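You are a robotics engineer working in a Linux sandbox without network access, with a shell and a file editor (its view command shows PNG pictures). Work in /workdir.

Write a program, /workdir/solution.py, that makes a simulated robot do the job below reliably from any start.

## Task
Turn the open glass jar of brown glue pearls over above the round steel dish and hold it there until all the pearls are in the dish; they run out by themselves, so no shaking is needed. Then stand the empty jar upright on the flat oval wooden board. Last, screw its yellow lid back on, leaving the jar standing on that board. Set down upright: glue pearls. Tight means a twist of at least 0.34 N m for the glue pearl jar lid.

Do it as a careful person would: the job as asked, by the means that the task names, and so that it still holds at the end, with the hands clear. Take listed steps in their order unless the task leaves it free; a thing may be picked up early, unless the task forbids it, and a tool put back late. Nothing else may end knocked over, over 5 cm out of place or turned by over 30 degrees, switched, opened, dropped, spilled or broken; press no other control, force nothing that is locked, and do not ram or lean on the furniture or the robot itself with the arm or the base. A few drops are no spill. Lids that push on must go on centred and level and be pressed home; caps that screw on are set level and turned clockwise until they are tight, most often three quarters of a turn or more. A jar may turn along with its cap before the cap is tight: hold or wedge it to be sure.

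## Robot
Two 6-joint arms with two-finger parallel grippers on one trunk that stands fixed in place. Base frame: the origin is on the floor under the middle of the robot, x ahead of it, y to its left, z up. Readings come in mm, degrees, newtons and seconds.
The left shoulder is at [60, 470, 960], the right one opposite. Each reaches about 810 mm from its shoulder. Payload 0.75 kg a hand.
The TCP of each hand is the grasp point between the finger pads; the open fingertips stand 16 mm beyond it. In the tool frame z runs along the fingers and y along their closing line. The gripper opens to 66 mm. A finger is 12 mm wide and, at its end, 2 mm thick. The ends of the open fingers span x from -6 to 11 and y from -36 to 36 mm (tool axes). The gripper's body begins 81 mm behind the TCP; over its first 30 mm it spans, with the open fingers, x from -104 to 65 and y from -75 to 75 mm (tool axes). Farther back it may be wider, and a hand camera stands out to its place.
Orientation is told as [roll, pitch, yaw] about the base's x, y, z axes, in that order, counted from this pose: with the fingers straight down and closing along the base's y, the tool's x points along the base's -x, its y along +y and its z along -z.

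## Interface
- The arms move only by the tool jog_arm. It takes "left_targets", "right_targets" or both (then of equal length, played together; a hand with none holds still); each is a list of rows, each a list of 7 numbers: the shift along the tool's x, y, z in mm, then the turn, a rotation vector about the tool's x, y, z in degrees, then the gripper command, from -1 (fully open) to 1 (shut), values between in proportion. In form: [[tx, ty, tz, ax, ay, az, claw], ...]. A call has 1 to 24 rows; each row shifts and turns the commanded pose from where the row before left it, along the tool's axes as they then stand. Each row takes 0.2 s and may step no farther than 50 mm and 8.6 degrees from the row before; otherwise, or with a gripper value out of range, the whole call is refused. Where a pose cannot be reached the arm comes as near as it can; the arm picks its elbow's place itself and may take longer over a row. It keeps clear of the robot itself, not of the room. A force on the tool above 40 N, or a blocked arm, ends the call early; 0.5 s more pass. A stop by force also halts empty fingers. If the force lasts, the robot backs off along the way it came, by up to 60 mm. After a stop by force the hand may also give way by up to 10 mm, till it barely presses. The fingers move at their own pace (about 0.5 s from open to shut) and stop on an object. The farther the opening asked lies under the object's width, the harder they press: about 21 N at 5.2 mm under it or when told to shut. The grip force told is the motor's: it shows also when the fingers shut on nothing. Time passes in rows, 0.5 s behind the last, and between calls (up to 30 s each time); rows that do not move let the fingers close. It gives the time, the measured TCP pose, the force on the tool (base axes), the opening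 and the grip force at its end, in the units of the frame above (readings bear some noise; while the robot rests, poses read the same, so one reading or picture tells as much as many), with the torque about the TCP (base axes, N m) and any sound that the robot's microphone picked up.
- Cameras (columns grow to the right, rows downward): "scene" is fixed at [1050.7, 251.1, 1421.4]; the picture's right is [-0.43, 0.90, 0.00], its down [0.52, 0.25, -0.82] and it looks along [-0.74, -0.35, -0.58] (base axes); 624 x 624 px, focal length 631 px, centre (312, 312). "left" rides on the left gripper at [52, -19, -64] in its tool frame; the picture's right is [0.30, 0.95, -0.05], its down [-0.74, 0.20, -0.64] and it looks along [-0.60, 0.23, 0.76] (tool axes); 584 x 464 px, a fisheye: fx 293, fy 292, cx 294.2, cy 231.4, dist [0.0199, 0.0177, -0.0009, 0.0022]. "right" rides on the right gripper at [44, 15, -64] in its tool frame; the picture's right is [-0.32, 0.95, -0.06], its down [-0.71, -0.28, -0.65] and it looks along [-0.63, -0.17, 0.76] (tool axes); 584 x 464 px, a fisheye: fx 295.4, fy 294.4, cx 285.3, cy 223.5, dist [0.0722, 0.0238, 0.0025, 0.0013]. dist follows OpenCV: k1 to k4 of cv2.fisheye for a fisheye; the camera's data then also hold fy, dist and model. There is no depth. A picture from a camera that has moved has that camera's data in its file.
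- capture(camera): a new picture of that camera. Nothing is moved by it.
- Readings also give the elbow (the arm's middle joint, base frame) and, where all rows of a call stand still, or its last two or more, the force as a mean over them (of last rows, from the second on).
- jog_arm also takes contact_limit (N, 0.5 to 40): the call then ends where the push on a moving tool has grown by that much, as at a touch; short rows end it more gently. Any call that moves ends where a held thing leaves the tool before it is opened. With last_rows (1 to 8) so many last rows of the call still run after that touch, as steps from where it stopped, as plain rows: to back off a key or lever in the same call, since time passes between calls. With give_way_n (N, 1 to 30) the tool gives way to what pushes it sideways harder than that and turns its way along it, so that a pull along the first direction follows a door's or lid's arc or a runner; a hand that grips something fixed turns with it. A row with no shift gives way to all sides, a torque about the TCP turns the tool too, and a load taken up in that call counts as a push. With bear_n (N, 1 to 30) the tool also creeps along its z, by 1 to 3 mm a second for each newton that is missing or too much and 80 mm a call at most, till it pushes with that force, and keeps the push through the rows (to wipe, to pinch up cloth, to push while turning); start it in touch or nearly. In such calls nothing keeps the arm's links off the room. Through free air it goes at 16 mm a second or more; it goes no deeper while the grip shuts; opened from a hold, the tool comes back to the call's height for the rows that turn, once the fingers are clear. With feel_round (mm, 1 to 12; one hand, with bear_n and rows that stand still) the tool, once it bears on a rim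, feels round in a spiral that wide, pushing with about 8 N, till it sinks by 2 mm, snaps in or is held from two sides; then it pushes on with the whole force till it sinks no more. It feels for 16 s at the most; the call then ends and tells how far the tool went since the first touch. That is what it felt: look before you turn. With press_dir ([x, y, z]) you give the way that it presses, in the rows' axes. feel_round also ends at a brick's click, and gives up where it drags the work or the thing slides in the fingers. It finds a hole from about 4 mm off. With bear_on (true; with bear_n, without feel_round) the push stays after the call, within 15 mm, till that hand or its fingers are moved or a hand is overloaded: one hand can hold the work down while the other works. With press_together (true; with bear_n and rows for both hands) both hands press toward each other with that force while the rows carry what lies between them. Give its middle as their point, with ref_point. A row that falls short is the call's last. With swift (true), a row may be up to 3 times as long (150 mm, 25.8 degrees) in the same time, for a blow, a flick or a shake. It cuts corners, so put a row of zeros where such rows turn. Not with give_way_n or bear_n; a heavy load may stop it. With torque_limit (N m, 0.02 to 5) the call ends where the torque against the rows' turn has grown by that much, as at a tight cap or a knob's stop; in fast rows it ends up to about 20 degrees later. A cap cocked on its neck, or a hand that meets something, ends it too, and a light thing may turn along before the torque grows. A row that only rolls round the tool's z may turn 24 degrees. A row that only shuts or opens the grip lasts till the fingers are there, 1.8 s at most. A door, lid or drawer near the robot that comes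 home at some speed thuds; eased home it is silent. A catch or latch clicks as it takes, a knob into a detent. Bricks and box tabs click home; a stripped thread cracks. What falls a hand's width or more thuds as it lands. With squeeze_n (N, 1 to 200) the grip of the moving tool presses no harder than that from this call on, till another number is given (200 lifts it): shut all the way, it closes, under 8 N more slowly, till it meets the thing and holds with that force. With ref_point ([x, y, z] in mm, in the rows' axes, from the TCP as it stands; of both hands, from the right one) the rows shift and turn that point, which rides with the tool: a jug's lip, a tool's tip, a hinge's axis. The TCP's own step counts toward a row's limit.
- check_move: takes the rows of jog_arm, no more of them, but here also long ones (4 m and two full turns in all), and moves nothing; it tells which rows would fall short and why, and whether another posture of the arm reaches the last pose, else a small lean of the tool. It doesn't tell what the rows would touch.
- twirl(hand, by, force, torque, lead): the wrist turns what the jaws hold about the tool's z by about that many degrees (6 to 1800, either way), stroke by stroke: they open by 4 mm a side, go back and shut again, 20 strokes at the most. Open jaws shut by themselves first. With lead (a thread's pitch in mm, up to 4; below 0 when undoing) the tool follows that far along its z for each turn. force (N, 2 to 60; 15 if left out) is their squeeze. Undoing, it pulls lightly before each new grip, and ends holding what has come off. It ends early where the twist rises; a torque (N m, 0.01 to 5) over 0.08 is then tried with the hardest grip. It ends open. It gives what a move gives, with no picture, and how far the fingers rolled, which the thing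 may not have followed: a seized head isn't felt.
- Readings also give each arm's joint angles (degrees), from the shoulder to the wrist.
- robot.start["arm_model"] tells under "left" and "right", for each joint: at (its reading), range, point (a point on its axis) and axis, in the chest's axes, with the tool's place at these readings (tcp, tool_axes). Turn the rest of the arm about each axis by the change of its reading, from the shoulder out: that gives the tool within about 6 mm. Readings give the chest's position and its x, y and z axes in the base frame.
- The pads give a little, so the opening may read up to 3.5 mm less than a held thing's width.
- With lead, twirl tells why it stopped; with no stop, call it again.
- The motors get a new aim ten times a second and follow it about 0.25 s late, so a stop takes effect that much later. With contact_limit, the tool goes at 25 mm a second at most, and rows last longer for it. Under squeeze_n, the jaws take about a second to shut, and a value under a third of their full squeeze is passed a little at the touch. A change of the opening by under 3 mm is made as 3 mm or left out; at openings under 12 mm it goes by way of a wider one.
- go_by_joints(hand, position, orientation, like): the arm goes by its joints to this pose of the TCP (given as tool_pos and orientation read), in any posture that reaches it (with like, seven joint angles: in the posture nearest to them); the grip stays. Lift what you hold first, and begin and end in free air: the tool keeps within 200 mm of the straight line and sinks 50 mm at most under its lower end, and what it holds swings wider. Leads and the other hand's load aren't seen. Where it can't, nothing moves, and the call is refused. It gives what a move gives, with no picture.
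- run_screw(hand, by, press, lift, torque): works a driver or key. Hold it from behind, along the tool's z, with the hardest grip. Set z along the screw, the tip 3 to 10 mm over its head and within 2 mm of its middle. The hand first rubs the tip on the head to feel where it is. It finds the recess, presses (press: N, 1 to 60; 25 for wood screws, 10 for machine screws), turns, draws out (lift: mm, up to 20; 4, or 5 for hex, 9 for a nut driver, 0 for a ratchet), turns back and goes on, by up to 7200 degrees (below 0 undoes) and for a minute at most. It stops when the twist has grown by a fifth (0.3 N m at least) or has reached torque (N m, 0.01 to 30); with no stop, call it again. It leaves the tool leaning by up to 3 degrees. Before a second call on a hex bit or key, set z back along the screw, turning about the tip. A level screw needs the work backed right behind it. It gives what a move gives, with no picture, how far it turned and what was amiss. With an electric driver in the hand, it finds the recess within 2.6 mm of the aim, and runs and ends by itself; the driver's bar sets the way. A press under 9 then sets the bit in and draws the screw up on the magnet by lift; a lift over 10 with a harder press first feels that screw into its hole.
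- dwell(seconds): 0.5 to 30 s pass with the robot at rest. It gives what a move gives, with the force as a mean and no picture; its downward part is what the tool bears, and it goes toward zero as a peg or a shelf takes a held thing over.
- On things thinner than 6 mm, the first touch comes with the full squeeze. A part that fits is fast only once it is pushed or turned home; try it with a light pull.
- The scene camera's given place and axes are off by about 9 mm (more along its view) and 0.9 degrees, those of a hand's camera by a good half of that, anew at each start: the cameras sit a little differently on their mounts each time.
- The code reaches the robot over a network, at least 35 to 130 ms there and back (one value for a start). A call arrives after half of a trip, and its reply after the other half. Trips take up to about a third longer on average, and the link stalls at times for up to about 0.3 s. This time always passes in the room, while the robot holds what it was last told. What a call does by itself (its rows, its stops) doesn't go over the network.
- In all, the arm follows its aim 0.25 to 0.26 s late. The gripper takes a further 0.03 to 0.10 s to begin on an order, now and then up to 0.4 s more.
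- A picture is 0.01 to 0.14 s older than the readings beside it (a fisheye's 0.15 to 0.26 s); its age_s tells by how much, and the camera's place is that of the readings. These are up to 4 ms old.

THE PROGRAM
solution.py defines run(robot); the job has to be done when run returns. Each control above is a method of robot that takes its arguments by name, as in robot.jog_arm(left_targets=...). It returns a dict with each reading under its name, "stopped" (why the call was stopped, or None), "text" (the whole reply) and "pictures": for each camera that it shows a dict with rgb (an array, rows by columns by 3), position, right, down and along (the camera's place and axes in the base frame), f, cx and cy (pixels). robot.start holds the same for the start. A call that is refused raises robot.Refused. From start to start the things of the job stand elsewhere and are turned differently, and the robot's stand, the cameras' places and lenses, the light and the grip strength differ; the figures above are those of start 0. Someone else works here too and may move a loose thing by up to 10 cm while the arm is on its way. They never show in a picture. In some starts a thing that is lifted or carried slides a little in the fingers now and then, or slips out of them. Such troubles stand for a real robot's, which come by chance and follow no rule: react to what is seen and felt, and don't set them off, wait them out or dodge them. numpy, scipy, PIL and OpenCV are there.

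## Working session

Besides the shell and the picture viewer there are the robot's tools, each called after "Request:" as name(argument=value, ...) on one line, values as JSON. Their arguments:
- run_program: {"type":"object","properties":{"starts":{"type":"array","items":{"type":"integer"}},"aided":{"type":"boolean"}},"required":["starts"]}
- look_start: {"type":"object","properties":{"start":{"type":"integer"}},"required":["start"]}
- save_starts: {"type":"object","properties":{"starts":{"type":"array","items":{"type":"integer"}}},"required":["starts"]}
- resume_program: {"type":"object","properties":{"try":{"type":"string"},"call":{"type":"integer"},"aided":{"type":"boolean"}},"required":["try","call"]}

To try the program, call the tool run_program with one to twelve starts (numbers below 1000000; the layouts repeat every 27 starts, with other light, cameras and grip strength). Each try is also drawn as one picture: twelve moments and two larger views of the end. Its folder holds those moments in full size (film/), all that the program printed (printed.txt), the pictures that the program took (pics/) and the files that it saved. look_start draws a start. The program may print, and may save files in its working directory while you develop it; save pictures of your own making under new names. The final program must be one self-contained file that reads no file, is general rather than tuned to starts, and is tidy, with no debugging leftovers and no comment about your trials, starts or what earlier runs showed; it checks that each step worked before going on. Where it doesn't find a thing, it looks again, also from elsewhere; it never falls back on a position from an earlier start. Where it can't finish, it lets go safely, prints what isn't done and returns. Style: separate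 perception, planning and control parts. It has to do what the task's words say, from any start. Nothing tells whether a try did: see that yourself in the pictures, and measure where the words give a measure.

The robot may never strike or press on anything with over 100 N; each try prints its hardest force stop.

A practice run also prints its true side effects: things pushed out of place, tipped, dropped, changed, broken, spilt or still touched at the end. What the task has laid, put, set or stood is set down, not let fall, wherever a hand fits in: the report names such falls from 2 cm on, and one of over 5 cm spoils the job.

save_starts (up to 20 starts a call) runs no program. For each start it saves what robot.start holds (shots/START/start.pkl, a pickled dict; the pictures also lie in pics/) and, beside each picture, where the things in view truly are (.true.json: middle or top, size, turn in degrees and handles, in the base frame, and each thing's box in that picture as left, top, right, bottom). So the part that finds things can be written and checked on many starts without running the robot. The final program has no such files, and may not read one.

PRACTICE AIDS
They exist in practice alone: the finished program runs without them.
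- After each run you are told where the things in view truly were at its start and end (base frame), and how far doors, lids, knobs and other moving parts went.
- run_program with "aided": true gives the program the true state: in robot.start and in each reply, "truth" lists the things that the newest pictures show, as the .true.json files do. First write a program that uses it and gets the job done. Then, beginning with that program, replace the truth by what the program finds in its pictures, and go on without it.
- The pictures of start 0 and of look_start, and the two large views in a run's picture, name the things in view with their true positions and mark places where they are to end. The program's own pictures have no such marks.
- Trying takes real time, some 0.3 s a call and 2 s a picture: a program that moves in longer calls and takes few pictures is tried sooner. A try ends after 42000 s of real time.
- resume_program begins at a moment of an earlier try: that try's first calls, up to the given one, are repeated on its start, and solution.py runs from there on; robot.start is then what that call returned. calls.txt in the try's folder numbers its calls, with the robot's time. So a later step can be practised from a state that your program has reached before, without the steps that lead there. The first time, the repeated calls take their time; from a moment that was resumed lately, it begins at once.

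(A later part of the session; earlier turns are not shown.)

```bash
cd /workdir/dev; cat src/c_pictures.py
```

```text
# ======================================================================================
# Perception: shapes in pictures
# ======================================================================================

# Colour channels, as weights on the logarithms of red, green and blue, so that a colour cast
# hardly changes their steps. They are scaled so that a thing's edge is a step of 1 or more.
# The fourth number tells whether the colour may turn white where it shines.
YELLOW = (-4.0, 10.7, -6.7, 1)
AMBER = (4.0, 0.0, -4.0, 0)
ORANGE = (9.3, -5.3, -4.0, 0)
STEEL = (-12.5, 0.0, 12.5, 0)
DARK = (-1.5, -2.0, -1.5, 0)


@dataclass(frozen=True)
class Round:
    """A round or oval thing with an upright wall between two heights.

    Its outline is made of the edges named: the "foot" and the "crease" at the bottom and the
    top of the wall that faces the camera, and the top's edge at the "back".
    """
    name: str
    colour: tuple
    radii: tuple
    low: float
    high: float
    edges: tuple
    excess: float = 0.3  # the least by which its face exceeds the surroundings in its colour
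    blur: float = 1.0    # the smoothing that suits a search for it
    bore: float = 0.0

    @property
    def top(self):
        return pose(UP * self.high)

    @property
    def oval(self):
        return self.radii[0] != self.radii[1]

    def rim(self, outward):
        """The points of the ground plan's border that have these normals."""
        return unit(outward * [*self.radii, 0]) * [*self.radii, 0]

    def covers(self, place, margin=0.0):
        """Whether a place, given in the thing's frame, is this far inside its ground plan."""
        return norm(place[:2, 3] / np.subtract(self.radii, margin)) < 1

    def walls(self, outward):
        """For each wall, its ground plan's points and whether it looks outward (1) or inward."""
        yield self.rim(outward), 1
        if self.bore:
            yield self.bore * outward, -1

    def outline(self, eye):
        """Points on the edges, the edges' directions there and the colours that end there."""
        outward, parts = compass(72), []
        far, near, side = (self.low, self.high, 1) if eye[2] > self.low else (self.high, self.low, -1)
        for plan, sense in self.walls(outward):
            along = sense * np.cross(UP, outward)
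            front = sense * np.sum(outward * (eye - plan), axis=1) > 0
            kinds = {"foot": (front, far, side, self.colour), "crease": (front, near, -side, DARK),
                     "back": (~front, near, side, self.colour)}
            for chosen, height, way, colour in map(kinds.get, self.edges):
                parts.append(np.c_[plan + UP * height, way * along, [colour] * len(plan)][chosen])
        return np.hsplit(np.vstack(parts), (3, 6))


# The glass jar is told by the yellow ring round its neck, or by its lid once that is on.
JAR = Round("jar", YELLOW, (30.4, 30.4), 81.3, 83.2, ("foot",), excess=0.5, blur=0.6, bore=27.3)
JAR_FROM_BELOW = replace(JAR, colour=AMBER)  # lit by the wood beneath
CAPPED = Round("jar", YELLOW, (30.2, 30.2), 102.5, 103.0, ("crease", "back"))
LID = Round("lid", YELLOW, (30.2, 30.2), 0.5, 14.5, ("foot", "crease", "back"))
LID_FROM_BELOW = replace(LID, colour=AMBER, edges=("foot", "back"))
BOARD = Round("board", ORANGE, (73.7, 48.9), 1.0, 19.5, ("foot", "crease", "back"), excess=-0.7, blur=1.6)
DISH = Round("dish", STEEL, (54.8, 54.8), 35.5, 36.0, ("foot", "back"))
THINGS = (JAR, LID, BOARD, DISH)
JAR_HEIGHT, JAR_RADIUS, BOARD_HEIGHT, DISH_FLOOR = 98.0, 36.0, 22.0, 3.0


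@dataclass(frozen=True)
class Fingers:
    """The edges of the two fingers that a hand's camera sees, in the tool's frame."""
    opening: float
    EDGES = (((-17.4, 4.25, -30.0), (-1.0, -0.24, 15.5), 14),
             ((-1.0, -0.24, 15.5), (8.7, -0.24, 15.5), 6),
             ((8.7, 1.8, 15.5), (15.9, 17.0, -20.0), 12))

    def outline(self, _eye):
        parts = []
        for side, (first, last, count) in itertools.product((-1, 1), self.EDGES):
            ends = (np.array([first, last]) + [0, self.opening / 2, 0]) * [1, side, 1]
            way = unit(ends[1] - ends[0])
            parts.append(np.c_[np.linspace(ends[0] + 2 * way, ends[1] - 2 * way, count),
                               [-side * way] * count, [DARK] * count])
        return np.hsplit(np.vstack(parts), (3, 6))


def sample(image, pixels, order=1):
    return map_coordinates(image, [pixels[..., 1], pixels[..., 0]], order=order, mode="nearest")


class View:
    """A picture with its lens and the place where its camera is believed to be."""

    def __init__(self, picture):
        self.picture = picture
        self.place = pose_from_axes(picture["position"], [picture[k] for k in ("right", "down", "along")])
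        self.place_for = None  # gives that place for a state of the survey
        self.rgb = cv2.GaussianBlur(np.asarray(picture["rgb"], np.float32), (0, 0), 0.7)
        self.log_rgb = np.log(self.rgb + 30)
        self.glare = np.uint8(self.rgb[..., :2].min(axis=2) > 243)
        self.depth = np.zeros(self.glare.shape, np.float32)  # how far the sight is free
        self.depth[4:-4, 4:-4] = np.inf

    def channel(self, colour):
        return self.log_rgb @ np.float32(colour[:3])

    def colours_at(self, pixels):
        return np.stack([sample(self.rgb[..., k], pixels) for k in range(3)], axis=-1)

    def pixels(self, points):
        """Where points, given in the camera's frame, appear."""
        lens = self.picture
        x, y, z = np.moveaxis(points, -1, 0)
        if lens.get("model") == "fisheye":
            radius = np.hypot(x, y) + 1e-9
            theta = np.arctan2(radius, z)
            scale = theta * np.polyval([*lens["dist"][::-1], 1], np.minimum(theta, 1.4) ** 2) / radius
        else:
            scale = 1 / np.maximum(z, 1e-3)
        return np.stack([lens["f"] * x * scale + lens["cx"],
                         lens.get("fy", lens["f"]) * y * scale + lens["cy"]], axis=-1)

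    def shows(self, points):
        """Whether points, given in the camera's frame, are in view."""
        return sample(self.depth, self.pixels(points), 0) > norm(points, axis=-1)

    def hide(self, points, depth=None):
        """Disregard what lies behind a convex body, given by points in the base frame."""
        seen = apply(inv(self.place), points)
        if seen[:, 2].min() > 5:
            hull, cover = cv2.convexHull(np.int32(self.pixels(seen))), np.zeros_like(self.glare)
            cv2.fillConvexPoly(cover, hull, 1)
            cv2.polylines(cover, [hull], True, 1, 9)
            depth = norm(seen.mean(axis=0)) if depth is None else depth
            np.minimum(self.depth, depth, out=self.depth, where=cover > 0)

    def trace(self, shape, seen):
        """An outline's points, pixels, normals and colours, for a pose in the camera's frame."""
        points, directions, colours = shape.outline(inv(seen)[:3, 3])
        pixels = self.pixels(apply(seen, points))
        along = unit(self.pixels(apply(seen, points + 0.1 * directions)) - pixels)
        return points, pixels, np.c_[-along[:, 1], along[:, 0]], colours


def contrast(inside, outside, colours):
    """The step by which each of these colours falls off between two RGB values."""
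    fall = np.sum(np.log((inside + 30) / (outside + 30)) * colours[..., :3], axis=-1)
    sheens = [np.maximum(rgb[..., :2].min(axis=-1), 190) / 50 for rgb in (inside, outside)]
    sheen = (sheens[0] - sheens[1]) * colours[..., 3]
    return np.where(sheen > np.maximum(fall, 0.3), sheen, fall)


def find_edges(view, pixels, normals, colours, reach):
    """Along each normal, where its colour ends, and whether it does so clearly."""
    offsets = np.arange(-reach - 2, reach + 2.01, 0.25)
    rgb = view.colours_at(pixels[:, None] + normals[:, None] * offsets[:, None])
    fall, offsets = contrast(rgb[:, :-8], rgb[:, 8:], colours[:, None]), offsets[4:-4]
    best = np.argmax(fall * np.exp(-0.5 * (offsets / reach) ** 2), axis=1)
    each = np.arange(len(best))
    # The logarithm shifts a blurred edge towards its dark side; the plain colours don't.
    change = rgb[:, :-8] - rgb[:, 8:]
    slope = np.einsum("nkc,nc->nk", change, change[each, best])
    slope *= np.abs(offsets - offsets[best][:, None]) <= 1.5
    weights = np.maximum(slope - 0.7 * slope.max(axis=1, keepdims=True), 0) + 1e-9
    offset = weights @ offsets / weights.sum(axis=1)
    return pixels + normals * offset[:, None], fall[each, best] > 0.4


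@dataclass
class Fit:
    seen: np.ndarray         # the shape's pose in the camera's frame
    in_view: float           # the share of its outline that is neither hidden nor lost in glare
    support: float           # the share of that part which the picture bears out
    information: np.ndarray  # the inverse covariance of the fit's six parameters

    @property
    def plain(self):
        """Whether so much of the outline is borne out that it can't be by chance."""
        return (self.support - 0.7) * self.in_view > 0.1


def fit_outline(view, shape, seen_at, spread, reaches=(5, 3, 2, 1.5), step=np.zeros(6)):
    """Lay a shape's outline on the picture's edges.

    seen_at turns six parameters into a pose in the camera's frame; spread tells how far from
    zero they are expected to lie.
    """
    prior = np.diag(1 / np.square(spread))

    def misses(at):
        return np.sum((view.pixels(apply(seen_at(at), points)) - edges) * normals, axis=1)

    for reach in reaches:
        points, pixels, normals, colours = view.trace(shape, seen_at(step))
        edges, clear = find_edges(view, pixels, normals, colours, reach)
        in_view = view.shows(apply(seen_at(step), points))
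        for _ in range(4):
            miss = misses(step)
            slopes = np.array([(misses(step + 1e-3 * e) - miss) / 1e-3 for e in np.eye(6)])
            weighted = slopes * (clear & in_view) / (1 + (miss / (0.4 * reach)) ** 2) / 0.5 ** 2
            information = weighted @ slopes.T
            step = step - np.linalg.solve(information + prior, weighted @ miss + prior @ step)
    borne_out = clear & in_view & (np.abs(misses(step)) < 1.3)
    glare = sample(view.glare, pixels + 3 * normals) & sample(view.glare, pixels - 3 * normals)
    share = np.mean(borne_out | in_view & (glare == 0))
    return Fit(seen_at(step), share, borne_out.mean() / max(share, 0.35), information)


def best_shift(view, shape, seen, shifts, probe):
    """Of these shifts in the camera's frame, the one that lays the outline on most edges."""
    points, _, normals, colours = view.trace(shape, seen)
    shifted = apply(seen, points) + shifts[:, None]
    pixels, across = view.pixels(shifted), probe * normals
    fall = contrast(view.colours_at(pixels - across), view.colours_at(pixels + across), colours)
    return shifts[np.sum(np.tanh(fall) * view.shows(shifted), axis=1).argmax()]


def find_mount(view, stated, opening):
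    """The fit of the fingers, whose inverse is the place of a hand's camera in the tool's frame."""
    fingers = Fingers(opening)
    points, _, normals, _ = view.trace(fingers, inv(stated))
    across, along = np.arange(-12, 12.1, 1.5), np.arange(-21, 21.1, 3)
    shifts = np.transpose(combinations(across, across, along))
    pixels = view.pixels(apply(inv(stated), points) - shifts[:, None])
    dark = view.channel(DARK) / 5
    score = sum(np.tanh(sample(dark, pixels - normals * k) - sample(dark, pixels + normals * k))
                for k in (3, 7)).mean(axis=1)
    return fit_outline(view, fingers, lambda step: inv(stated @ nudge(step)),
                       (3.2, 3.2, 6.3, 0.3, 0.3, 0.3), (8, 4, 2, 1.5),
                       np.r_[shifts[score.argmax()], 0, 0, 0])


def candidates(view, shape, centre, extent):
    """Scores and poses of the likeliest upright shapes with their foot at the centre's height."""
    cell, border = 2.0, 40
    xs, ys = (c + cell * np.arange(-(e // cell) - border, e // cell + border + 1)
              for c, e in zip(centre, extent))
    ground = np.stack([*np.meshgrid(xs, ys, indexing="ij"),
                       np.full((len(xs), len(ys)), centre[2])], axis=-1)
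    image = view.channel(shape.colour)

    def slopes(height):
        seen = apply(inv(view.place), ground + UP * height)
        flat = cv2.GaussianBlur(sample(image, view.pixels(seen)), (0, 0), shape.blur)
        slope = np.stack(np.gradient(flat), axis=-1) * view.shows(seen)[..., None]
        return slope / (norm(slope, axis=-1, keepdims=True) + 0.2 / max(shape.blur, 1))

    def window(array, point):
        i, j = np.round(point[:2] / cell).astype(int) + border
        return array[i:i + len(xs) - 2 * border, j:j + len(ys) - 2 * border]

    low_slopes, high_slopes = slopes(shape.low), slopes(shape.high)
    to_eye = np.float32(view.place[:3, 3] - window(ground, np.zeros(3)))
    yaws = [turn(UP * yaw) for yaw in (range(0, 180, 10) if shape.oval else [0])]
    scores = np.zeros((len(yaws), *to_eye.shape[:2]), np.float32)
    for outward in np.float32(compass(32)):
        on_low, on_high = (s @ -outward[:2] for s in (low_slopes, high_slopes))
        on_low, on_high = on_low * np.abs(on_low), on_high * np.abs(on_high)
        eye_out = to_eye @ outward
        for score, yaw in zip(scores, yaws):
            for plan, sense in shape.walls(outward @ yaw):
                point = yaw @ plan
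                front = sense * (eye_out - point @ outward) > 0
                score += sense * np.where(front, window(on_low, point), window(on_high, point))
    best = scores.max(axis=0) / (64 if shape.bore else 32)
    return [(best[i, j], pose(ground[i + border, j + border], yaws[scores[:, i, j].argmax()]))
            for i, j in np.argwhere((best == maximum_filter(best, 11)) & (best > 0.03))]


def refine(view, shape, place, lean=4.0):
    """Fit a shape that is within a few pixels of this place."""
    before, after = inv(view.place) @ place @ shape.top, inv(shape.top)
    return fit_outline(view, shape, lambda step: before @ nudge(step) @ after,
                       (10, 10, 10, lean, lean, 10 if shape.oval else 1e-3))


def search(view, shape, centre, extent):
    """Fits of an upright shape that stands within this extent of a centre."""
    above = view.place[2, 3] - centre[2] - shape.high
    if above < 20:
        return []
    step = 0.035 * above * UP
    found = [c for foot in (centre - step, centre, centre + step)
             for c in candidates(view, shape, foot, extent)]
    found.sort(key=lambda candidate: -candidate[0])
    return [refine(view, shape, place) for _, place in found[:8]]


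def track(view, shape, place, lean=4.0):
    """The fit of a shape that is within about 15 mm of this place."""
    seen = inv(view.place) @ place
    sight = (seen @ shape.top)[:3, 3]
    across, along = np.arange(-15, 15.1, 1.25), np.arange(-15, 15.1, 3)
    shifts = np.transpose(turn_onto(UP, sight) @ combinations(across, across, along))
    shift = best_shift(view, shape, seen, shifts, max(1.5, view.picture["f"] / norm(sight)))
    return refine(view, shape, view.place @ pose(shift) @ seen, lean)


def filling(view, shape, seen):
    """The share of a shape's face that has more of its colour than the surroundings have."""
    image = view.channel(shape.colour)

    def colours(scales, height):
        points = apply(seen, np.multiply.outer(scales, shape.rim(compass(36))) + UP * height)
        return np.ma.array(sample(image, view.pixels(points)), mask=~view.shows(points))

    if shape.bore:
        face, around = colours((0.85, 0.9, 0.95), shape.high).max(axis=0), colours((0.3, 0.6, 1.15), shape.high)
    elif sample(view.glare, view.pixels(apply(seen, [UP * shape.high])))[0] and "crease" in shape.edges:
        return 0.9
    else:
        face, around = colours((0.3, 0.6, 0.85), shape.high), colours((1.2, 1.35), shape.high)
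    if not (face.count() and around.count()):
        return 0.0
    return np.mean(face.compressed() > np.median(around.compressed()) + shape.excess)


def quality(view, shape, fit):
    return fit.support * filling(view, shape, fit.seen)


def pearls_show(view, jar):
    """Whether dark brown specks lie on the bottom of an upright jar with this pose."""
    bottom = np.zeros_like(view.glare)
    border = view.pixels(apply(inv(view.place) @ jar, 32 * compass(36) + 6 * UP))
    cv2.fillConvexPoly(bottom, np.int32(border), 1)
    dark = view.channel(DARK)
    specks = np.uint8(dark > np.percentile(dark[bottom > 0], 30) + 1.5) & bottom
    return cv2.erode(specks, np.ones((4, 4))).any()
```

```bash
cd /workdir/dev; cat src/d_survey.py; cat mk.sh; cat x/moved.py
```

```text
# ======================================================================================
# Perception: where the things and the hands truly are
# ======================================================================================

class Trouble(Exception):
    """A step did not work out."""


class Survey:
    """A Kalman filter over the things' places and the errors of the joints and the fixed camera.

    A joint's error has a lasting part and one that changes with the posture. A thing's place
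    is its x, its y and its height over the bench.
    """
    LASTING = (1.0, 1.0, 1.5, 2.5, 2.0, 2.0)
    CHANGING = (0.25, 0.3, 0.4, 0.6, 0.6, 0.6)
    USUAL_BENCH = 800.0

    def __init__(self):
        spreads = {"scene": (6, 6, 10, 0.7, 0.7, 0.7), "bench": (20,)}
        for hand in HANDS:
            spreads[hand], spreads[hand, "changing"] = self.LASTING, self.CHANGING
        for shape in THINGS:
            spreads[shape.name], spreads[shape.name, "scale"] = (0, 0, 0), (0.01,)
        ends = np.cumsum([len(spread) for spread in spreads.values()])
        self.part = dict(zip(spreads, np.split(np.arange(ends[-1]), ends[:-1])))
        self.state = np.zeros(ends[-1])
        self.first_covariance = np.diag(np.concatenate(list(spreads.values())) ** 2)
        self.covariance = self.first_covariance.copy()
        self.yaws = {}
        self.postures = {}

    @property
    def bench(self):
        return self.USUAL_BENCH + self.state[self.part["bench"][0]]

    def knows(self, shape):
        return shape.name in self.yaws

    def place(self, shape, state=None):
        state = self.state if state is None else state
        foot = state[self.part[shape.name]] + UP * (self.USUAL_BENCH + state[self.part["bench"]])
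        return pose(foot) @ spin("z", self.yaws[shape.name])

    def errors(self, camera, state=None):
        """The errors of a hand's joints, or those of the fixed camera's pose."""
        state = self.state if state is None else state
        changing = state[self.part[camera, "changing"]] if camera in HANDS else 0
        return state[self.part[camera]] + changing

    def put(self, shape, place, height, spread):
        """Note that a thing stands about here, at this height over the bench."""
        part = self.part[shape.name]
        self.state[part] = *place[:2, 3], height
        self.covariance[part] = self.covariance[:, part] = 0
        self.covariance[part, part] = np.square([spread, spread, 0.5])
        self.yaws[shape.name] = bearing(place[:3, 0])

    def forget(self, shape):
        self.yaws.pop(shape.name, None)

    def loosen(self, shape, spread):
        level = self.part[shape.name][:2]
        self.covariance[level, level] += spread ** 2

    def doubt(self):
        """After a surprise, be less sure of the errors that have been learnt."""
        self.covariance += 0.1 * self.first_covariance

    def note_posture(self, hand, joints):
        way = norm((joints - self.postures.get(hand, joints)) * [1, 1, 1, 0.5, 0.5, 0.3])
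        kept, part = np.exp(-(way + 1) / 120), self.part[hand, "changing"]
        self.state[part] *= kept
        self.covariance[part] *= kept
        self.covariance[:, part] *= kept
        self.covariance[part, part] += (1 - kept ** 2) * np.square(self.CHANGING)
        self.postures[hand] = joints

    def learn(self, view, shape, fit, moved=0.5):
        """Take in a sighting, if it agrees with a thing that has moved by about this much."""
        to_top = inv(fit.seen @ shape.top)

        def misses(state):
            expected = inv(view.place_for(state)) @ self.place(shape, state) @ shape.top
            expected[:3, 3] *= 1 + state[self.part[shape.name, "scale"]]
            miss = to_top @ expected
            return np.r_[miss[:3, 3], np.degrees([-miss[1, 2], miss[0, 2]])]

        sight = np.r_[to_top[:3, 3], 0, 0]
        blur = norm(sight) / view.picture["f"]
        noise = (9 * inv(fit.information + 1e-3 * np.eye(6))[:5, :5]
                 + np.diag([0.3 + blur ** 2 / 2] * 3 + [2.0] * 2)
                 + np.outer(sight, sight) * (0.004 + 0.4 * blur / shape.radii[1]) ** 2)
        miss = misses(self.state)
        slopes = np.transpose([(misses(self.state + 1e-4 * e) - miss) / 1e-4
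                               for e in np.eye(len(self.state))])
        covariance, level = self.covariance.copy(), self.part[shape.name][:2]
        covariance[level, level] += moved ** 2
        weight = inv(slopes @ covariance @ slopes.T + noise)
        if miss @ weight @ miss > 20:
            return False
        gain = covariance @ slopes.T @ weight
        self.state = self.state - gain @ miss
        rest = np.eye(len(self.state)) - gain @ slopes
        self.covariance = rest @ covariance @ rest.T + gain @ noise @ gain.T
        self.yaws[shape.name] = bearing((view.place @ fit.seen)[:3, 0])
        return True


HULLS = {"jar": np.vstack([36 * compass(16), 36 * compass(16) + 65 * UP, 31 * compass(16) + 84 * UP]),
         "lid": np.vstack([30.5 * compass(24), 30.5 * compass(24) + 15 * UP])}
RING_PIECES = np.stack([np.roll(radius * compass(24), end, axis=0) + UP * height for end in (0, 1)
                        for radius in (JAR.bore, JAR.radii[0]) for height in (JAR.low, JAR.high)], axis=1)


@dataclass
class Sighting:
    merit: float
    place: np.ndarray
    view: View
    fit: Fit


class Eyes:
    """Takes pictures and finds the things in them."""
    WORK_AREA = (480.0, 0.0), (320, 500)  # its middle, and how far it extends from there

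    def __init__(self, robot, survey, arms):
        self.robot, self.survey, self.arms = robot, survey, arms
        self.mount_fits = {hand: [] for hand in HANDS}

    def look(self, camera):
        """A new view, in which whatever the robot and its loads cover is disregarded."""
        view, own = View(self.robot.capture(camera=camera)["pictures"][camera]), self.arms.get(camera)
        stated, errors = view.place, self.survey.errors
        if own:
            self.fit_mount(own, view)
            self.survey.note_posture(camera, own.joints_read)
            joints = own.joints_read
            view.place_for = lambda state: own.chain.tool(joints + errors(camera, state)) @ own.mount
        else:
            view.place_for = lambda state: stated @ nudge(errors(camera, state))
        view.place = view.place_for(self.survey.state)
        for arm in self.arms.values():
            for side in (-1, 1):
                view.hide(apply(arm.place, finger_corners(arm.opening, side)), 0 if arm is own else None)
            if arm is not own:
                for *centre, radius in arm.chain.balls(arm.joints):
                    disc = compass(10) @ turn_onto(centre - view.place[:3, 3], UP)
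                    view.hide(centre + radius * disc)
        return view

    def fit_mount(self, arm, view):
        """Find a camera's place on its hand from the open fingers in its first two pictures."""
        fits = self.mount_fits[arm.hand]
        if len(fits) < 2:
            fits.append(find_mount(view, inv(arm.chain.tool(arm.joints_read)) @ view.place, arm.opening))
            arm.mount = inv(max(fits, key=lambda fit: fit.support).seen)

    def lies_on(self, base, place):
        return self.survey.knows(base) and base.covers(inv(self.survey.place(base)) @ place)

    def footing(self, shape, place):
        """How high over the bench a thing stands if it is here; None if the place is taken."""
        if shape.name in HULLS and self.lies_on(BOARD, place):
            height, beside = BOARD_HEIGHT, (JAR, LID)
        elif shape is JAR and self.lies_on(DISH, place):
            height, beside = DISH_FLOOR, ()
        else:
            height, beside = 0.0, THINGS
        taken = any(other.name != shape.name and self.survey.knows(other)
                    and distance(place, self.survey.place(other)) < 70 for other in beside)
        return None if taken else height

    def sightings(self, views, shape, centre, extent):
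        """What looks like a thing at a free place, the most convincing last."""
        survey, found = self.survey, []
        areas = [(np.r_[centre, survey.bench], extent)]
        if shape.name in HULLS and survey.knows(BOARD):
            areas.append((survey.place(BOARD)[:3, 3] + UP * BOARD_HEIGHT, (70, 70)))
        for view, area in itertools.product(views, areas):
            view.place = view.place_for(survey.state)
            for fit in search(view, shape, *area):
                place, rating = view.place @ fit.seen, quality(view, shape, fit)
                if rating > 0.5 and self.footing(shape, place) is not None:
                    found.append(Sighting(rating ** 2 * fit.in_view, place, view, fit))
        return sorted(found, key=lambda sighting: sighting.merit)

    def discover(self, views, shape):
        """Search for a thing, round its last place if that is known; two views have to agree."""
        survey = self.survey
        known = survey.knows(shape)
        area = (survey.place(shape)[:2, 3], (130, 130)) if known else self.WORK_AREA
        sightings = self.sightings(views, shape, *area)
        groups = [{s.view: s for s in sightings if distance(s.place, seed.place) < 50}.values()
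                  for seed in sightings]
        for group in sorted(groups, key=lambda group: -sum(s.merit for s in group)):
            best, *others = sorted(group, key=lambda sighting: -sighting.merit)
            trial = deepcopy(survey)
            trial.put(shape, best.place, self.footing(shape, best.place), 100)
            if known:
                trial.doubt()
            if not trial.learn(best.view, shape, best.fit):
                continue
            # A sighting that isn't plain may bear witness, but nothing is learnt from it.
            witnesses = [(trial if s.fit.plain else deepcopy(trial)).learn(s.view, shape, s.fit)
                         for s in others]
            close_up = best.fit.plain and best.merit > 0.5 and norm(best.fit.seen[:3, 3]) < 330
            if any(witnesses) or known and close_up and shape.colour is YELLOW:
                vars(survey).update(vars(trial))
                return True
        return False

    def confirm(self, view, shape):
        """How much a view speaks for (above 0) or against a thing's standing where it did."""
        survey = self.survey
        view.place, place = view.place_for(survey.state), survey.place(shape)
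        for arm in self.arms.values():
            if arm.load:
                view.hide(apply(arm.place @ arm.held, HULLS[arm.load.name]))
        if shape.name == "jar" and view.place[2, 3] < place[2, 3] + JAR.low:
            shape = JAR_FROM_BELOW
        fit = track(view, shape, place)
        agrees = fit.support > 0.7 and survey.learn(view, shape, fit)
        if fit.plain and not agrees:
            survey.doubt()
            agrees = survey.learn(view, shape, fit, moved=20)
        evidence = fit.in_view * (fit.support - 0.6)
        return evidence if agrees else min(evidence, 0) / 2

    def see(self, shape, *cameras):
        """Look for a thing with these cameras, then with the others too."""
        views, evidence = [], 0.0
        for chosen in (cameras, [camera for camera in CAMERAS if camera not in cameras]):
            for camera in chosen:
                views.append(self.look(camera))
                evidence += self.confirm(views[-1], shape)
            if evidence > 0.05 or chosen and self.discover(views, shape):
                return True
        return False

    def see_load(self, arm):
        """Look how a thing lies in a hand; give the view if it was found."""
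        view = self.look(arm.hand)
        fit = track(view, arm.load, arm.place @ arm.held, lean=8)
        fit = refine(view, arm.load, view.place @ fit.seen, lean=8)
        if fit.support < 0.6:
            return None
        arm.held = inv(arm.place) @ view.place @ fit.seen
        return view

    def see_lid_from_below(self, holder, capper):
        """The held lid's pose in the jar's frame, as the camera under the jar's neck sees both."""
        view, jar = self.look(holder.hand), self.survey.place(JAR)
        ring = track(view, JAR_FROM_BELOW, jar)
        for piece in RING_PIECES:
            view.hide(apply(view.place @ ring.seen, piece), 0)
        lid = track(view, LID_FROM_BELOW, capper.place @ capper.held, lean=8)
        lid = refine(view, LID_FROM_BELOW, view.place @ lid.seen, lean=8)
        if min(ring.support, lid.support) > 0.55:
            capper.held = inv(capper.place) @ jar @ inv(ring.seen) @ lid.seen
        return inv(jar) @ capper.place @ capper.held


cd /workdir/dev; if [ "$1" = final ]; then cat src/*.py > ../solution.py; else cat src/*.py $1 rec.py > ../solution.py; fi; python3 -m py_compile ../solution.py; rm -rf ../__pycache__
_M=dict(done=set(),skip=False,rng=None)
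def _mv(name,shape,skip):
    f=getattr(Job,name)
    def g(s):
        if name not in _M['done']:
            _M['done'].add(name); _M['rng']=_M['rng'] or np.random.default_rng(int(abs(s.survey.state.sum())*1000))
            for _ in range(200):
                a=_M['rng'].uniform(0,6.283); d=_M['rng'].uniform(25,100)*np.array([np.cos(a),np.sin(a),0]); P=pose(d)@s.survey.place(shape)
                if P[0,3]>270 and (name=='hold_jar' or all(distance(P,s.survey.place(o))>105 for o in THINGS if o is not shape and s.survey.knows(o))): break
            s.survey.state[s.survey.part[shape.name][:2]]+=d[:2]; _M['skip']=skip; print('MOVED',shape.name,d[:2].round())
        return f(s)
    setattr(Job,name,g)
_mv('take_jar',JAR,False);_mv('pour',DISH,True);_mv('stand_jar',BOARD,True);_mv('take_lid',LID,False);_mv('hold_jar',JAR,False)
_see0=Eyes.see
def _see1(s,*a):
    if _M['skip']: _M['skip']=False; return True
    return _see0(s,*a)
Eyes.see=_see1
```

```bash
cd /workdir/dev; cat src/e_planning.py; cat rec.py; cat sm.py
```

```text
# ======================================================================================
# Planning
# ======================================================================================

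CLUTTER_HEIGHT = 22.0      # what else may lie anywhere on the bench
NECK_HEIGHT = 92.0         # where the jar is gripped; its body is too wide for the fingers
SHOULDER_HEIGHT = 80.0     # the middle of open fingers that rest on the jar's shoulder
LID_SEAT = 89.0            # the height of the lid's foot on the jar
NECK_GRIP = (3, 0, 6)      # where in the tool's frame the neck's axis is held
HOLD_GRIP = (3, 0, 4)      # where the shoulder's
LID_GRIP = (3, 0, 4)       # and where the middle of the lid's top

LOAD_BALLS = {
    "jar": np.vstack([np.c_[30 * compass(10) + 6 * UP, [6] * 10], [(0, 0, 45, 36)],
                      np.c_[24 * compass(10) + 94 * UP, [4] * 10]]),
    "lid": np.c_[23 * compass(10) + 7.5 * UP, [7.5] * 10]}


def holding(place, height, attitude, grip):
    """The tool's pose that puts its grip point this high over a place."""
    return pose(place[:3, 3] + np.multiply.outer(height, UP)) @ attitude @ inv(pose(grip))


def backed(tool, back, up=0.0):
    """A side-on tool, drawn back on the level and raised."""
    return pose(UP * up - back * unit(tool[..., :3, 2] * [1, 1, 0])) @ tool


def drawn_off(tool):
    """A tool drawn off what is between its fingers: upward if it is steep, else backward."""
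    return np.where(tilt(tool)[..., None, None] > 135, raised(tool, 40), backed(tool, 60, 10))


def levelled(attitude, held):
    """The attitude near this one in which a held thing is upright."""
    return pose(rotation=turn_onto((attitude @ held)[:3, 2], UP)) @ attitude


def peeping(tool):
    """From a pose that holds the lid on the jar, one from which the ring shows past the lid."""
    lean = 180 - tilt(tool)[..., None]
    back = np.interp(lean, (0, 20), (20, 0)) * unit(tool[..., :3, 0] * [1, 1, 0])
    return pose(np.interp(lean, (0, 40), (45, 30)) * UP - back) @ tool


def ball_gap(some, others):
    apart = norm(some[..., :, None, :3] - others[..., None, :, :3], axis=-1)
    return (apart - some[..., :, None, 3] - others[..., None, :, 3]).min(axis=(-2, -1))


def cramp(gap, wanted):
    """The cost of a gap that is narrower than wanted."""
    return np.maximum(wanted - gap, 0) ** 2 / 4


def cheapest(costs, what):
    if not np.min(costs) < 300:
        raise Trouble(f"no way found to {what}")
    return np.argmin(costs)


@dataclass
class Capping:
    """How one hand holds the jar while the other turns the lid from one yaw to another."""
    hold_yaw: float
    hold_pitch: float
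    pitch: float
    first_yaw: float
    last_yaw: float


class Planner:
    """Chooses poses and paths that keep within the joints' ranges and clear of the room."""

    def __init__(self, survey, arms):
        self.survey, self.arms = survey, arms

    def room_gap(self, balls, touching=None):
        """The least gap between balls and the bench, the platform, the dish and the jar."""
        x, y, z, radius = np.moveaxis(balls, -1, 0)
        blocks = [(x - PLATFORM_FRONT, z - PLATFORM_TOP)]
        for shape, width, height in ((DISH, DISH.radii[0], DISH.high), (JAR, JAR_RADIUS, 104)):
            if self.survey.knows(shape) and shape is not touching:
                foot = self.survey.place(shape)[:3, 3]
                blocks.append((np.hypot(x - foot[0], y - foot[1]) - width, z - foot[2] - height))
        gaps = [np.where((beside > 0) & (above > 0), np.hypot(beside, above), np.maximum(beside, above))
                for beside, above in blocks]
        return np.min(np.min([z - self.survey.bench - CLUTTER_HEIGHT, *gaps], axis=0) - radius, axis=-1)

    def gap(self, arm, joints, touching=None, loaded=True):
        """The least gap between an arm at these joint angles and all else."""
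        balls = arm.chain.balls(joints)
        if arm.load and loaded:
            load = carried(arm.chain.tool(joints) @ arm.held, LOAD_BALLS[arm.load.name])
            balls = np.concatenate([balls, load], axis=-2)
        other = next(other for other in self.arms.values() if other is not arm)
        return np.minimum(self.room_gap(balls, touching), ball_gap(balls, other.chain.balls(other.joints)))

    def route(self, arm, goal):
        """Joint angles that lead to a pose of the tool, rising on the way if need be."""
        routes, costs = [], []
        ends = arm.chain.joints(np.array([arm.place, goal]))
        wanted = np.minimum(self.gap(arm, ends) - 1, 30)
        for rise, fall in itertools.product((0, 40, 90, 160), repeat=2):
            up = arm.chain.joints(line(arm.place, raised(arm.place, rise)))
            down = arm.chain.joints(line(goal, raised(goal, fall))[::-1])
            count = 2 + int(np.max(np.abs(down[0] - up[-1]) / [3, 3, 3, 6, 6, 6]))
            joints = np.vstack([up[:-1], np.linspace(up[-1], down[0], count), down[1:], ends[1:]])
            tools = arm.chain.tool(joints)
            least = np.min([np.full(len(tools), 30), wanted[0] + 0.3 * distance(tools, arm.place),
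                            wanted[1] + 0.3 * distance(tools, goal)], axis=0)
            lowest, highest = np.minimum(arm.chain.LOWEST, ends.min(axis=0)), np.maximum(arm.chain.HIGHEST, ends.max(axis=0))
            beyond = np.max(np.maximum(lowest - joints, joints - highest)) > 1
            routes.append(joints)
            costs.append(np.inf if beyond else cramp(self.gap(arm, joints), least).max() + (rise + fall) / 100)
        return routes[cheapest(costs, "move the " + arm.hand + " hand")]

    def lookout(self, arm, index=0, target=None):
        """A pose out of the way, with the bench or a target in sight between the fingers."""
        x, y = ((310, 270), (400, 170), (300, 380), (270, 150))[index]
        position = np.array([x, arm.chain.side * y, self.survey.bench + 260])
        target = (520, arm.chain.side * 200, 0) if target is None else target[:3, 3]
        yaw = bearing(target - position) - bearing(FINGERS_DOWN @ -arm.mount[:3, 3])
        return pose(position) @ facing(yaw, 90)

    def take_jar(self, arm):
        """The pose in which a hand, camera up, grips the jar's neck."""
        jar = self.survey.place(JAR)
        inward, pitch = combinations(np.arange(15, 91, 5), np.arange(20, 39, 3))
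        grips = holding(jar, NECK_HEIGHT, facing(arm.chain.heading(jar, inward), pitch, 180), NECK_GRIP)
        joints = arm.chain.joints(np.stack([backed(grips, 70, 90), backed(grips, 45), grips], axis=1))
        costs = (arm.chain.strain(joints) + cramp(self.gap(arm, joints, JAR).min(axis=1), 0)
                 + pitch / 2 + np.abs(inward - 35) / 20)
        return grips[cheapest(costs, "grip the jar")]

    def pour(self, arm, final_tilt):
        """The tool's poses that turn the held jar over with its mouth low above the dish."""
        dish, held = self.survey.place(DISH), arm.held
        upright = tilt(held) - 90
        rolls = np.arange(0, 181, 4)
        pitches = np.interp(rolls, (0, 90, 130, 180), (upright, 10, 6, 180 - final_tilt - upright))
        inward = np.arange(15, 91, 5)[:, None]
        attitudes = facing(arm.chain.heading(dish, inward), pitches, 180 + arm.chain.side * rolls)
        mouths = dish[:3, 3] - 12 * (attitudes @ held)[..., :3, 2] * [1, 1, 0]
        paths = pose(mouths - apply(attitudes @ held, UP * JAR_HEIGHT)) @ attitudes
        heights = np.arange(70, 200, 3)
        trials = raised(paths[..., None, :, :], heights)
        margins = np.interp(rolls, (0, 90), (28, 16))[:, None]
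        clear = ((self.room_gap(carried(trials, HAND_BALLS)) > 8)
                 & (self.room_gap(carried(trials @ held, LOAD_BALLS["jar"])) > margins))
        needed = maximum_filter(heights[clear.argmax(axis=-1)], (1, 3))
        paths = raised(paths, uniform_filter1d(needed * 1.0, 3))
        joints = arm.chain.joints(paths)
        costs = (arm.chain.strain(joints) + cramp(self.gap(arm, joints).min(axis=1), 4)
                 + needed[:, rolls > 100].mean(axis=1) / 3 + np.abs(inward[:, 0] - 35) / 20)
        return paths[cheapest(costs, "turn the jar over above the dish")]

    def stand(self, arm, place):
        """The tool's pose that stands its load at a place: upright, or nearly so if it is far."""
        if arm.load is JAR:
            attitude, choices = facing(0, 0, 180), combinations(np.arange(0, 91, 5), (0, 3, 6))
        else:
            attitude, choices = facing(0, 90), combinations(np.arange(-60, 61, 10), (0, 3, 6))
        inward, lean = choices
        attitudes = spin("z", arm.chain.heading(place, inward)) @ spin("y", -lean) @ levelled(attitude, arm.held)
        tools = holding(place, 0, attitudes, arm.held[:3, 3])
        joints = arm.chain.joints(np.stack([raised(tools, 35), tools, drawn_off(tools)], axis=1))
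        turning = Rotation.from_matrix((inv(arm.place) @ tools)[:, :3, :3]).magnitude()
        costs = (arm.chain.strain(joints) + np.degrees(turning) / 10 + 8 * lean
                 + cramp(self.gap(arm, joints[:, 0 if arm.load is LID else 1], loaded=False), 5))
        return tools[cheapest(costs, "set the " + arm.load.name + " down")]

    def spot_on_board(self, pourer, capper):
        """The middle of the board, or a little nearer to a hand that has far to reach."""
        shares = np.vstack([share * compass(24) for share in np.linspace(0, 1, 7)])
        spots = apply(self.survey.place(BOARD), shares * [30, 8, 0] + UP * BOARD_HEIGHT)
        side_on, from_above = (norm((spots - arm.chain.shoulder)[:, :2], axis=1) for arm in (pourer, capper))
        costs = 18 * norm(shares, axis=1) ** 2 + cramp(730, side_on) / 4 + cramp(560, from_above) / 50
        return pose(spots[np.argmin(costs)])

    def capping(self, holder, capper, earlier=None):
        """The two hands' attitudes on the jar; the holder's is kept from an earlier plan.

        The turning fingers stay in front of and behind the jar as the holder sees it, so that
        they never meet the holding fingers.
        """
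        jar = self.survey.place(JAR)
        headings = [earlier.hold_yaw] if earlier else holder.chain.heading(jar, np.arange(10, 76, 5))
        dips = [earlier.hold_pitch] if earlier else (0, 3)
        heading, dip, pitch, quarter, stroke = combinations(
            headings, dips, range(50, 91, 5), (-90, 90), range(4))
        first, last = np.array([(35, -35), (35, -5), (20, -20), (5, -35)])[stroke].T
        holds = holding(jar, SHOULDER_HEIGHT, facing(heading, dip), HOLD_GRIP)
        yaws = np.linspace(heading + quarter + first, heading + quarter + last, 3, axis=1)
        turns = holding(jar, LID_SEAT + LID.high, facing(yaws, pitch[:, None]), LID_GRIP)
        ways_in = np.stack([backed(holds, 60, 15), holds], axis=1)
        ways_round = np.concatenate([peeping(turns[:, :1]), turns], axis=1)
        apart = ball_gap(carried(turns, HAND_BALLS), carried(holds[:, None], BODY_BALLS)).min(axis=1)
        costs = (holder.chain.strain(holder.chain.joints(ways_in))
                 + capper.chain.strain(capper.chain.joints(ways_round))
                 + cramp(self.room_gap(carried(ways_in, HAND_BALLS), JAR).min(axis=1), 6)
                 + cramp(apart, 15) + (90 - pitch) / 3 + dip / 3 + (70 - first + last) / 6
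                 + np.abs(heading - holder.chain.heading(jar, 30)) / 20)
        if self.survey.knows(LID):
            for each in set(pitch):
                costs[pitch == each] += self.lid_grips(capper, each)[1].min() / 2
        best = cheapest(costs, "reach the jar with both hands")
        return Capping(heading[best], dip[best], pitch[best], yaws[best, 0], yaws[best, -1])

    def lid_grips(self, arm, pitch):
        """The poses in which a hand with this pitch might grip the lid, and their costs."""
        lid = self.survey.place(LID)
        inward = np.arange(-60, 61, 10)
        grips = holding(lid, LID.high, facing(arm.chain.heading(lid, inward), pitch), LID_GRIP)
        joints = arm.chain.joints(np.stack([raised(grips, 100), grips], axis=1))
        gaps = self.room_gap(carried(grips, HAND_BALLS[HAND_BALLS[:, 2] < -40]))
        return grips, arm.chain.strain(joints) + np.abs(inward) / 20 + cramp(gaps, 15)

    def take_lid(self, arm, pitch):
        grips, costs = self.lid_grips(arm, pitch)
        return grips[cheapest(costs, "grip the lid")]




# ---- development recorder ----
import pickle as _pk, functools as _ft
np.set_printoptions(precision=1,suppress=True,linewidth=220)
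_N={'glue pearl jar':'jar','screw dish':'dish','oval beech plaque':'board','glue pearl jar lid':'lid'}
_G=dict(truth={},views=[],ev=[])
class _Rec:
    def __init__(s, robot):
        s.r=robot; s.start=robot.start; s.Refused=robot.Refused; s.log=[('start',{},robot.start)]; s.note(robot.start)
    def note(s,o): _G['truth'].update({_N.get(t['name'],t['name']):t for t in o.get('truth',[])})
    def __getattr__(s, n):
        f=getattr(s.r,n)
        def g(**k):
            try: o=f(**k)
            except s.r.Refused as e:
                print('REFUSED',n,e); raise
            s.log.append((n,k,{a:b for a,b in o.items() if a!='pictures'})); s.note(o)
            if o.get('stopped'): _p('STOP',o['stopped'][:230],{a:b for a,b in o.items() if 'went' in a})
            for l in o.get('text','').split('\n'):
                if 'sound' in l or 'heard' in l or 'thud' in l: _p('SOUND',l[:150])
            return o
        return g
_F=open('dbg.txt','w')
def _p(*a): _print(f"[{len(_G['r'].log)-1}]",*a,file=_F,flush=True)
_print=print
def print(*a): _p('PRINT',*a); _print(*a)
def _tr(*names): return ' '.join(f"{n}{[int(x) for x in t['centre']]}y{t['yaw']:.0f}t{t['tilt']}" for n,t in _G['truth'].items() if n in names)
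def _wrap(cls,name,after=None,before=None):
    f=getattr(cls,name)
    @_ft.wraps(f)
    def g(*a,**k):
        if before: before(*a,**k)
        r=f(*a,**k)
        if after: after(r,*a,**k)
        return r
    setattr(cls,name,g)
def _pack(v): return v if isinstance(v,tuple) else (v.cam,v.call,{a:b for a,b in v.picture.items() if a!='rgb'},v.place,cv2.imencode('.png',np.minimum(v.depth,60000).astype(np.uint16))[1])
def _look(v,e,camera,*a,**k): v.cam=camera; v.call=len(_G['r'].log)-1; v.idx=len(_G['views']); _G['views'][-1:]=[_pack(x) for x in _G['views'][-1:]]+[v]
_wrap(Eyes,'look',_look)
def _learn(ok,S,v,sh,f,moved=0):
    W=v.place@f.seen; t=_G['truth'].get(sh.name); P=S.place(sh)[:3,3]
    _G['ev'].append((v.idx,'learn',[k for k,x in globals().items() if x is sh][0],f.seen,ok))
    _p(f"  {v.cam[0]}#{v.idx} {sh.name} {'ok' if ok else 'REJ'} v{f.in_view:.2f} s{f.support:.2f} q{quality(v,sh,f):.2f} top",apply(W,UP*sh.high)-UP*sh.high,'n',np.degrees(W[:2,2]),'->',P,'err',P-[*t['centre'][:2],t['foot_top_z'][0]] if t else '')
_wrap(Survey,'learn',_learn); _wrap(Survey,'doubt',lambda *a:_p('DOUBT'))
def _track(f,v,sh,*a,**k): _G['fit']=(f,sh)
_wrap_g=track
def track(*a,**k):
    f=_wrap_g(*a,**k); _track(f,*a); return f
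def _sight(ok,e,v,sh):
    f,sh=_G['fit']
    if ok<=0:
        _p(f'  {v.cam[0]}#{v.idx} {sh.name} NOT SEEN v{f.in_view:.2f} s{f.support:.2f}'); _G['ev'].append((v.idx,'miss',[k for k,x in globals().items() if x is sh][0],inv(v.place)@e.survey.place(sh),False))
_wrap(Eyes,'confirm',_sight)
_wrap(Eyes,'discover',lambda ok,e,v,sh,*a:_p('discover',sh.name,ok,len(a),_tr(sh.name)))
_wrap(Planner,'capping',lambda c,*a,**k:_p('capping pitch',c.pitch,'stroke',round(c.first_yaw-c.last_yaw)))
def _load(ok,e,arm):
    v=_G['views'][-1]; ok=bool(ok); sh,H=arm.load,arm.held; W=arm.place@H; _G['ev'].append((v.idx,'load',[k for k,x in globals().items() if x is sh][0],inv(v.place)@W,ok))
    _p(f"  {v.cam[0]}#{v.idx} load {sh.name} {'ok' if ok else 'NOT SEEN'} w{arm.opening} slid{apply(inv(H),NECK_GRIP if sh is JAR else LID_GRIP)[2]-(NECK_HEIGHT if sh is JAR else 14.5):.1f}",apply(H,UP*(94 if sh is JAR else 14.5)),f'pitch {tilt(H)-90:.1f} roll {np.degrees(H[1,2]):.1f} tilt {tilt(W):.1f}',_tr(sh.name))
_wrap(Eyes,'see_load',_load)
def _st(tag):
    def f(r,arm,*a,**k):
        R=[x[2] for x in _G['r'].log if 't' in x[2]][-1]
        _p(f"{tag} {arm.hand[0]} t{R['t']:.0f}",'' if r is None else round(float(r),2),arm.place[:3,3],'F',np.round(R[arm.hand+'_force']).astype(int),'w',[x.opening for x in arm.arms.values()],_tr('jar','lid'))
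    return f
for _n in('settle','shut','open','relax','twist','lower'): _wrap(Arm,_n,_st(_n))
for _n in('find_things','take_jar','pour','stand_jar','take_lid','hold_jar','set_lid','screw','recover','put_back','check_result'): _wrap(Job,_n,None,lambda *a,_n=_n,**k:_p('=====',_n))
def _below(lid,e,h,c):
    v=_G['views'][-1]; T=_G['truth']; f,_=_G['fit']; _G['ev']+=[(v.idx,'load','LID_FROM_BELOW',f.seen,True)]
    R=[x[2] for x in _G['r'].log if c.hand+'_force' in x[2]][-1]
    _p(f'  {v.cam[0]}#{v.idx} below s{f.support:.2f}',lid[:3,3],f'tilt {tilt(lid):.1f} true',np.subtract(T['lid']['centre'],T['jar']['centre'])+[0,0,41.5] if T else '',T and T['lid']['tilt'],'F',R[c.hand+'_force'])
_wrap(Eyes,'see_lid_from_below',_below)
_run=run
def run(robot):
    r=_G['r']=_Rec(robot)
    try: _run(r)
    except Exception as e:
        import traceback; _p(traceback.format_exc()); print('CRASH',repr(e)[:200])
    finally:
        _pk.dump([(n,k,{a:b for a,b in o.items() if a!='pictures'}) for n,k,o in r.log],open('log.pkl','wb'))
        _pk.dump(([_pack(v) for v in _G['views']],_G['ev']),open('views.pkl','wb'))
        import resource,time; _p('END mem',resource.getrusage(resource.RUSAGE_SELF).ru_maxrss//1000,'cpu',round(time.process_time()))
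import sys,re,glob
for pat in sys.argv[1:]:
  for d in sorted(glob.glob('/workdir/runs/'+pat.replace('_','_start')+('' if '_' in pat else '*')),key=lambda d:(d.split('_')[0],int(d.split('start')[1]))):
    out=[];tw=[];last=None
    for l in open(d+'/dbg.txt'):
        if '=====' in l: out.append('|'+{'find_things':'F','take_jar':'TJ','pour':'P','stand_jar':'SJ','hold_jar':'H','take_lid':'TL','set_lid':'SL','screw':'S','check_result':'C'}.get(l.split()[-1],l.split()[-1])); last=None
        m=re.search(r'load (\w+) (ok|NOT SEEN) w\S+ slid(\S+) .*pitch (\S+) roll (\S+)',l)
        if m:
            if m[2]!='ok': out.append('?')
            elif last is None or abs(float(m[3])-last[0])>1.5 or abs(float(m[4])-last[1])>3:
                last=(float(m[3]),float(m[4])); out.append('%.0f/%.0f'%last)
        if 'DOUBT' in l: out.append('D')
        if 'below' in l: out.append('.')
        if 'capping' in l: out.append('p%s/%s'%(l.split()[3],l.split()[5]))
        if 'PRINT' in l: out.append('<'+l.split('PRINT ')[1].strip().replace('; the commanded pose is now the measured one','').replace('Trouble: ','').replace('the held thing left the tool','LEFT').replace('stopped in ','').replace(' in the fingers; gripping it anew.','')[:60]+l.split()[0]+'>')
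        if 'SOUND' in l: out.append('THUD'+l.split()[0])
        if 'Traceback' in l: out.append('CRASH')
        if '] twist' in l: tw.append(float(l.split()[4]))
        pass
    print(d.split('/')[-1][:3]+'_'+d.split('start')[1],' '.join(out).replace('. ','.'),'tw',len(tw),tw[-4:])
```

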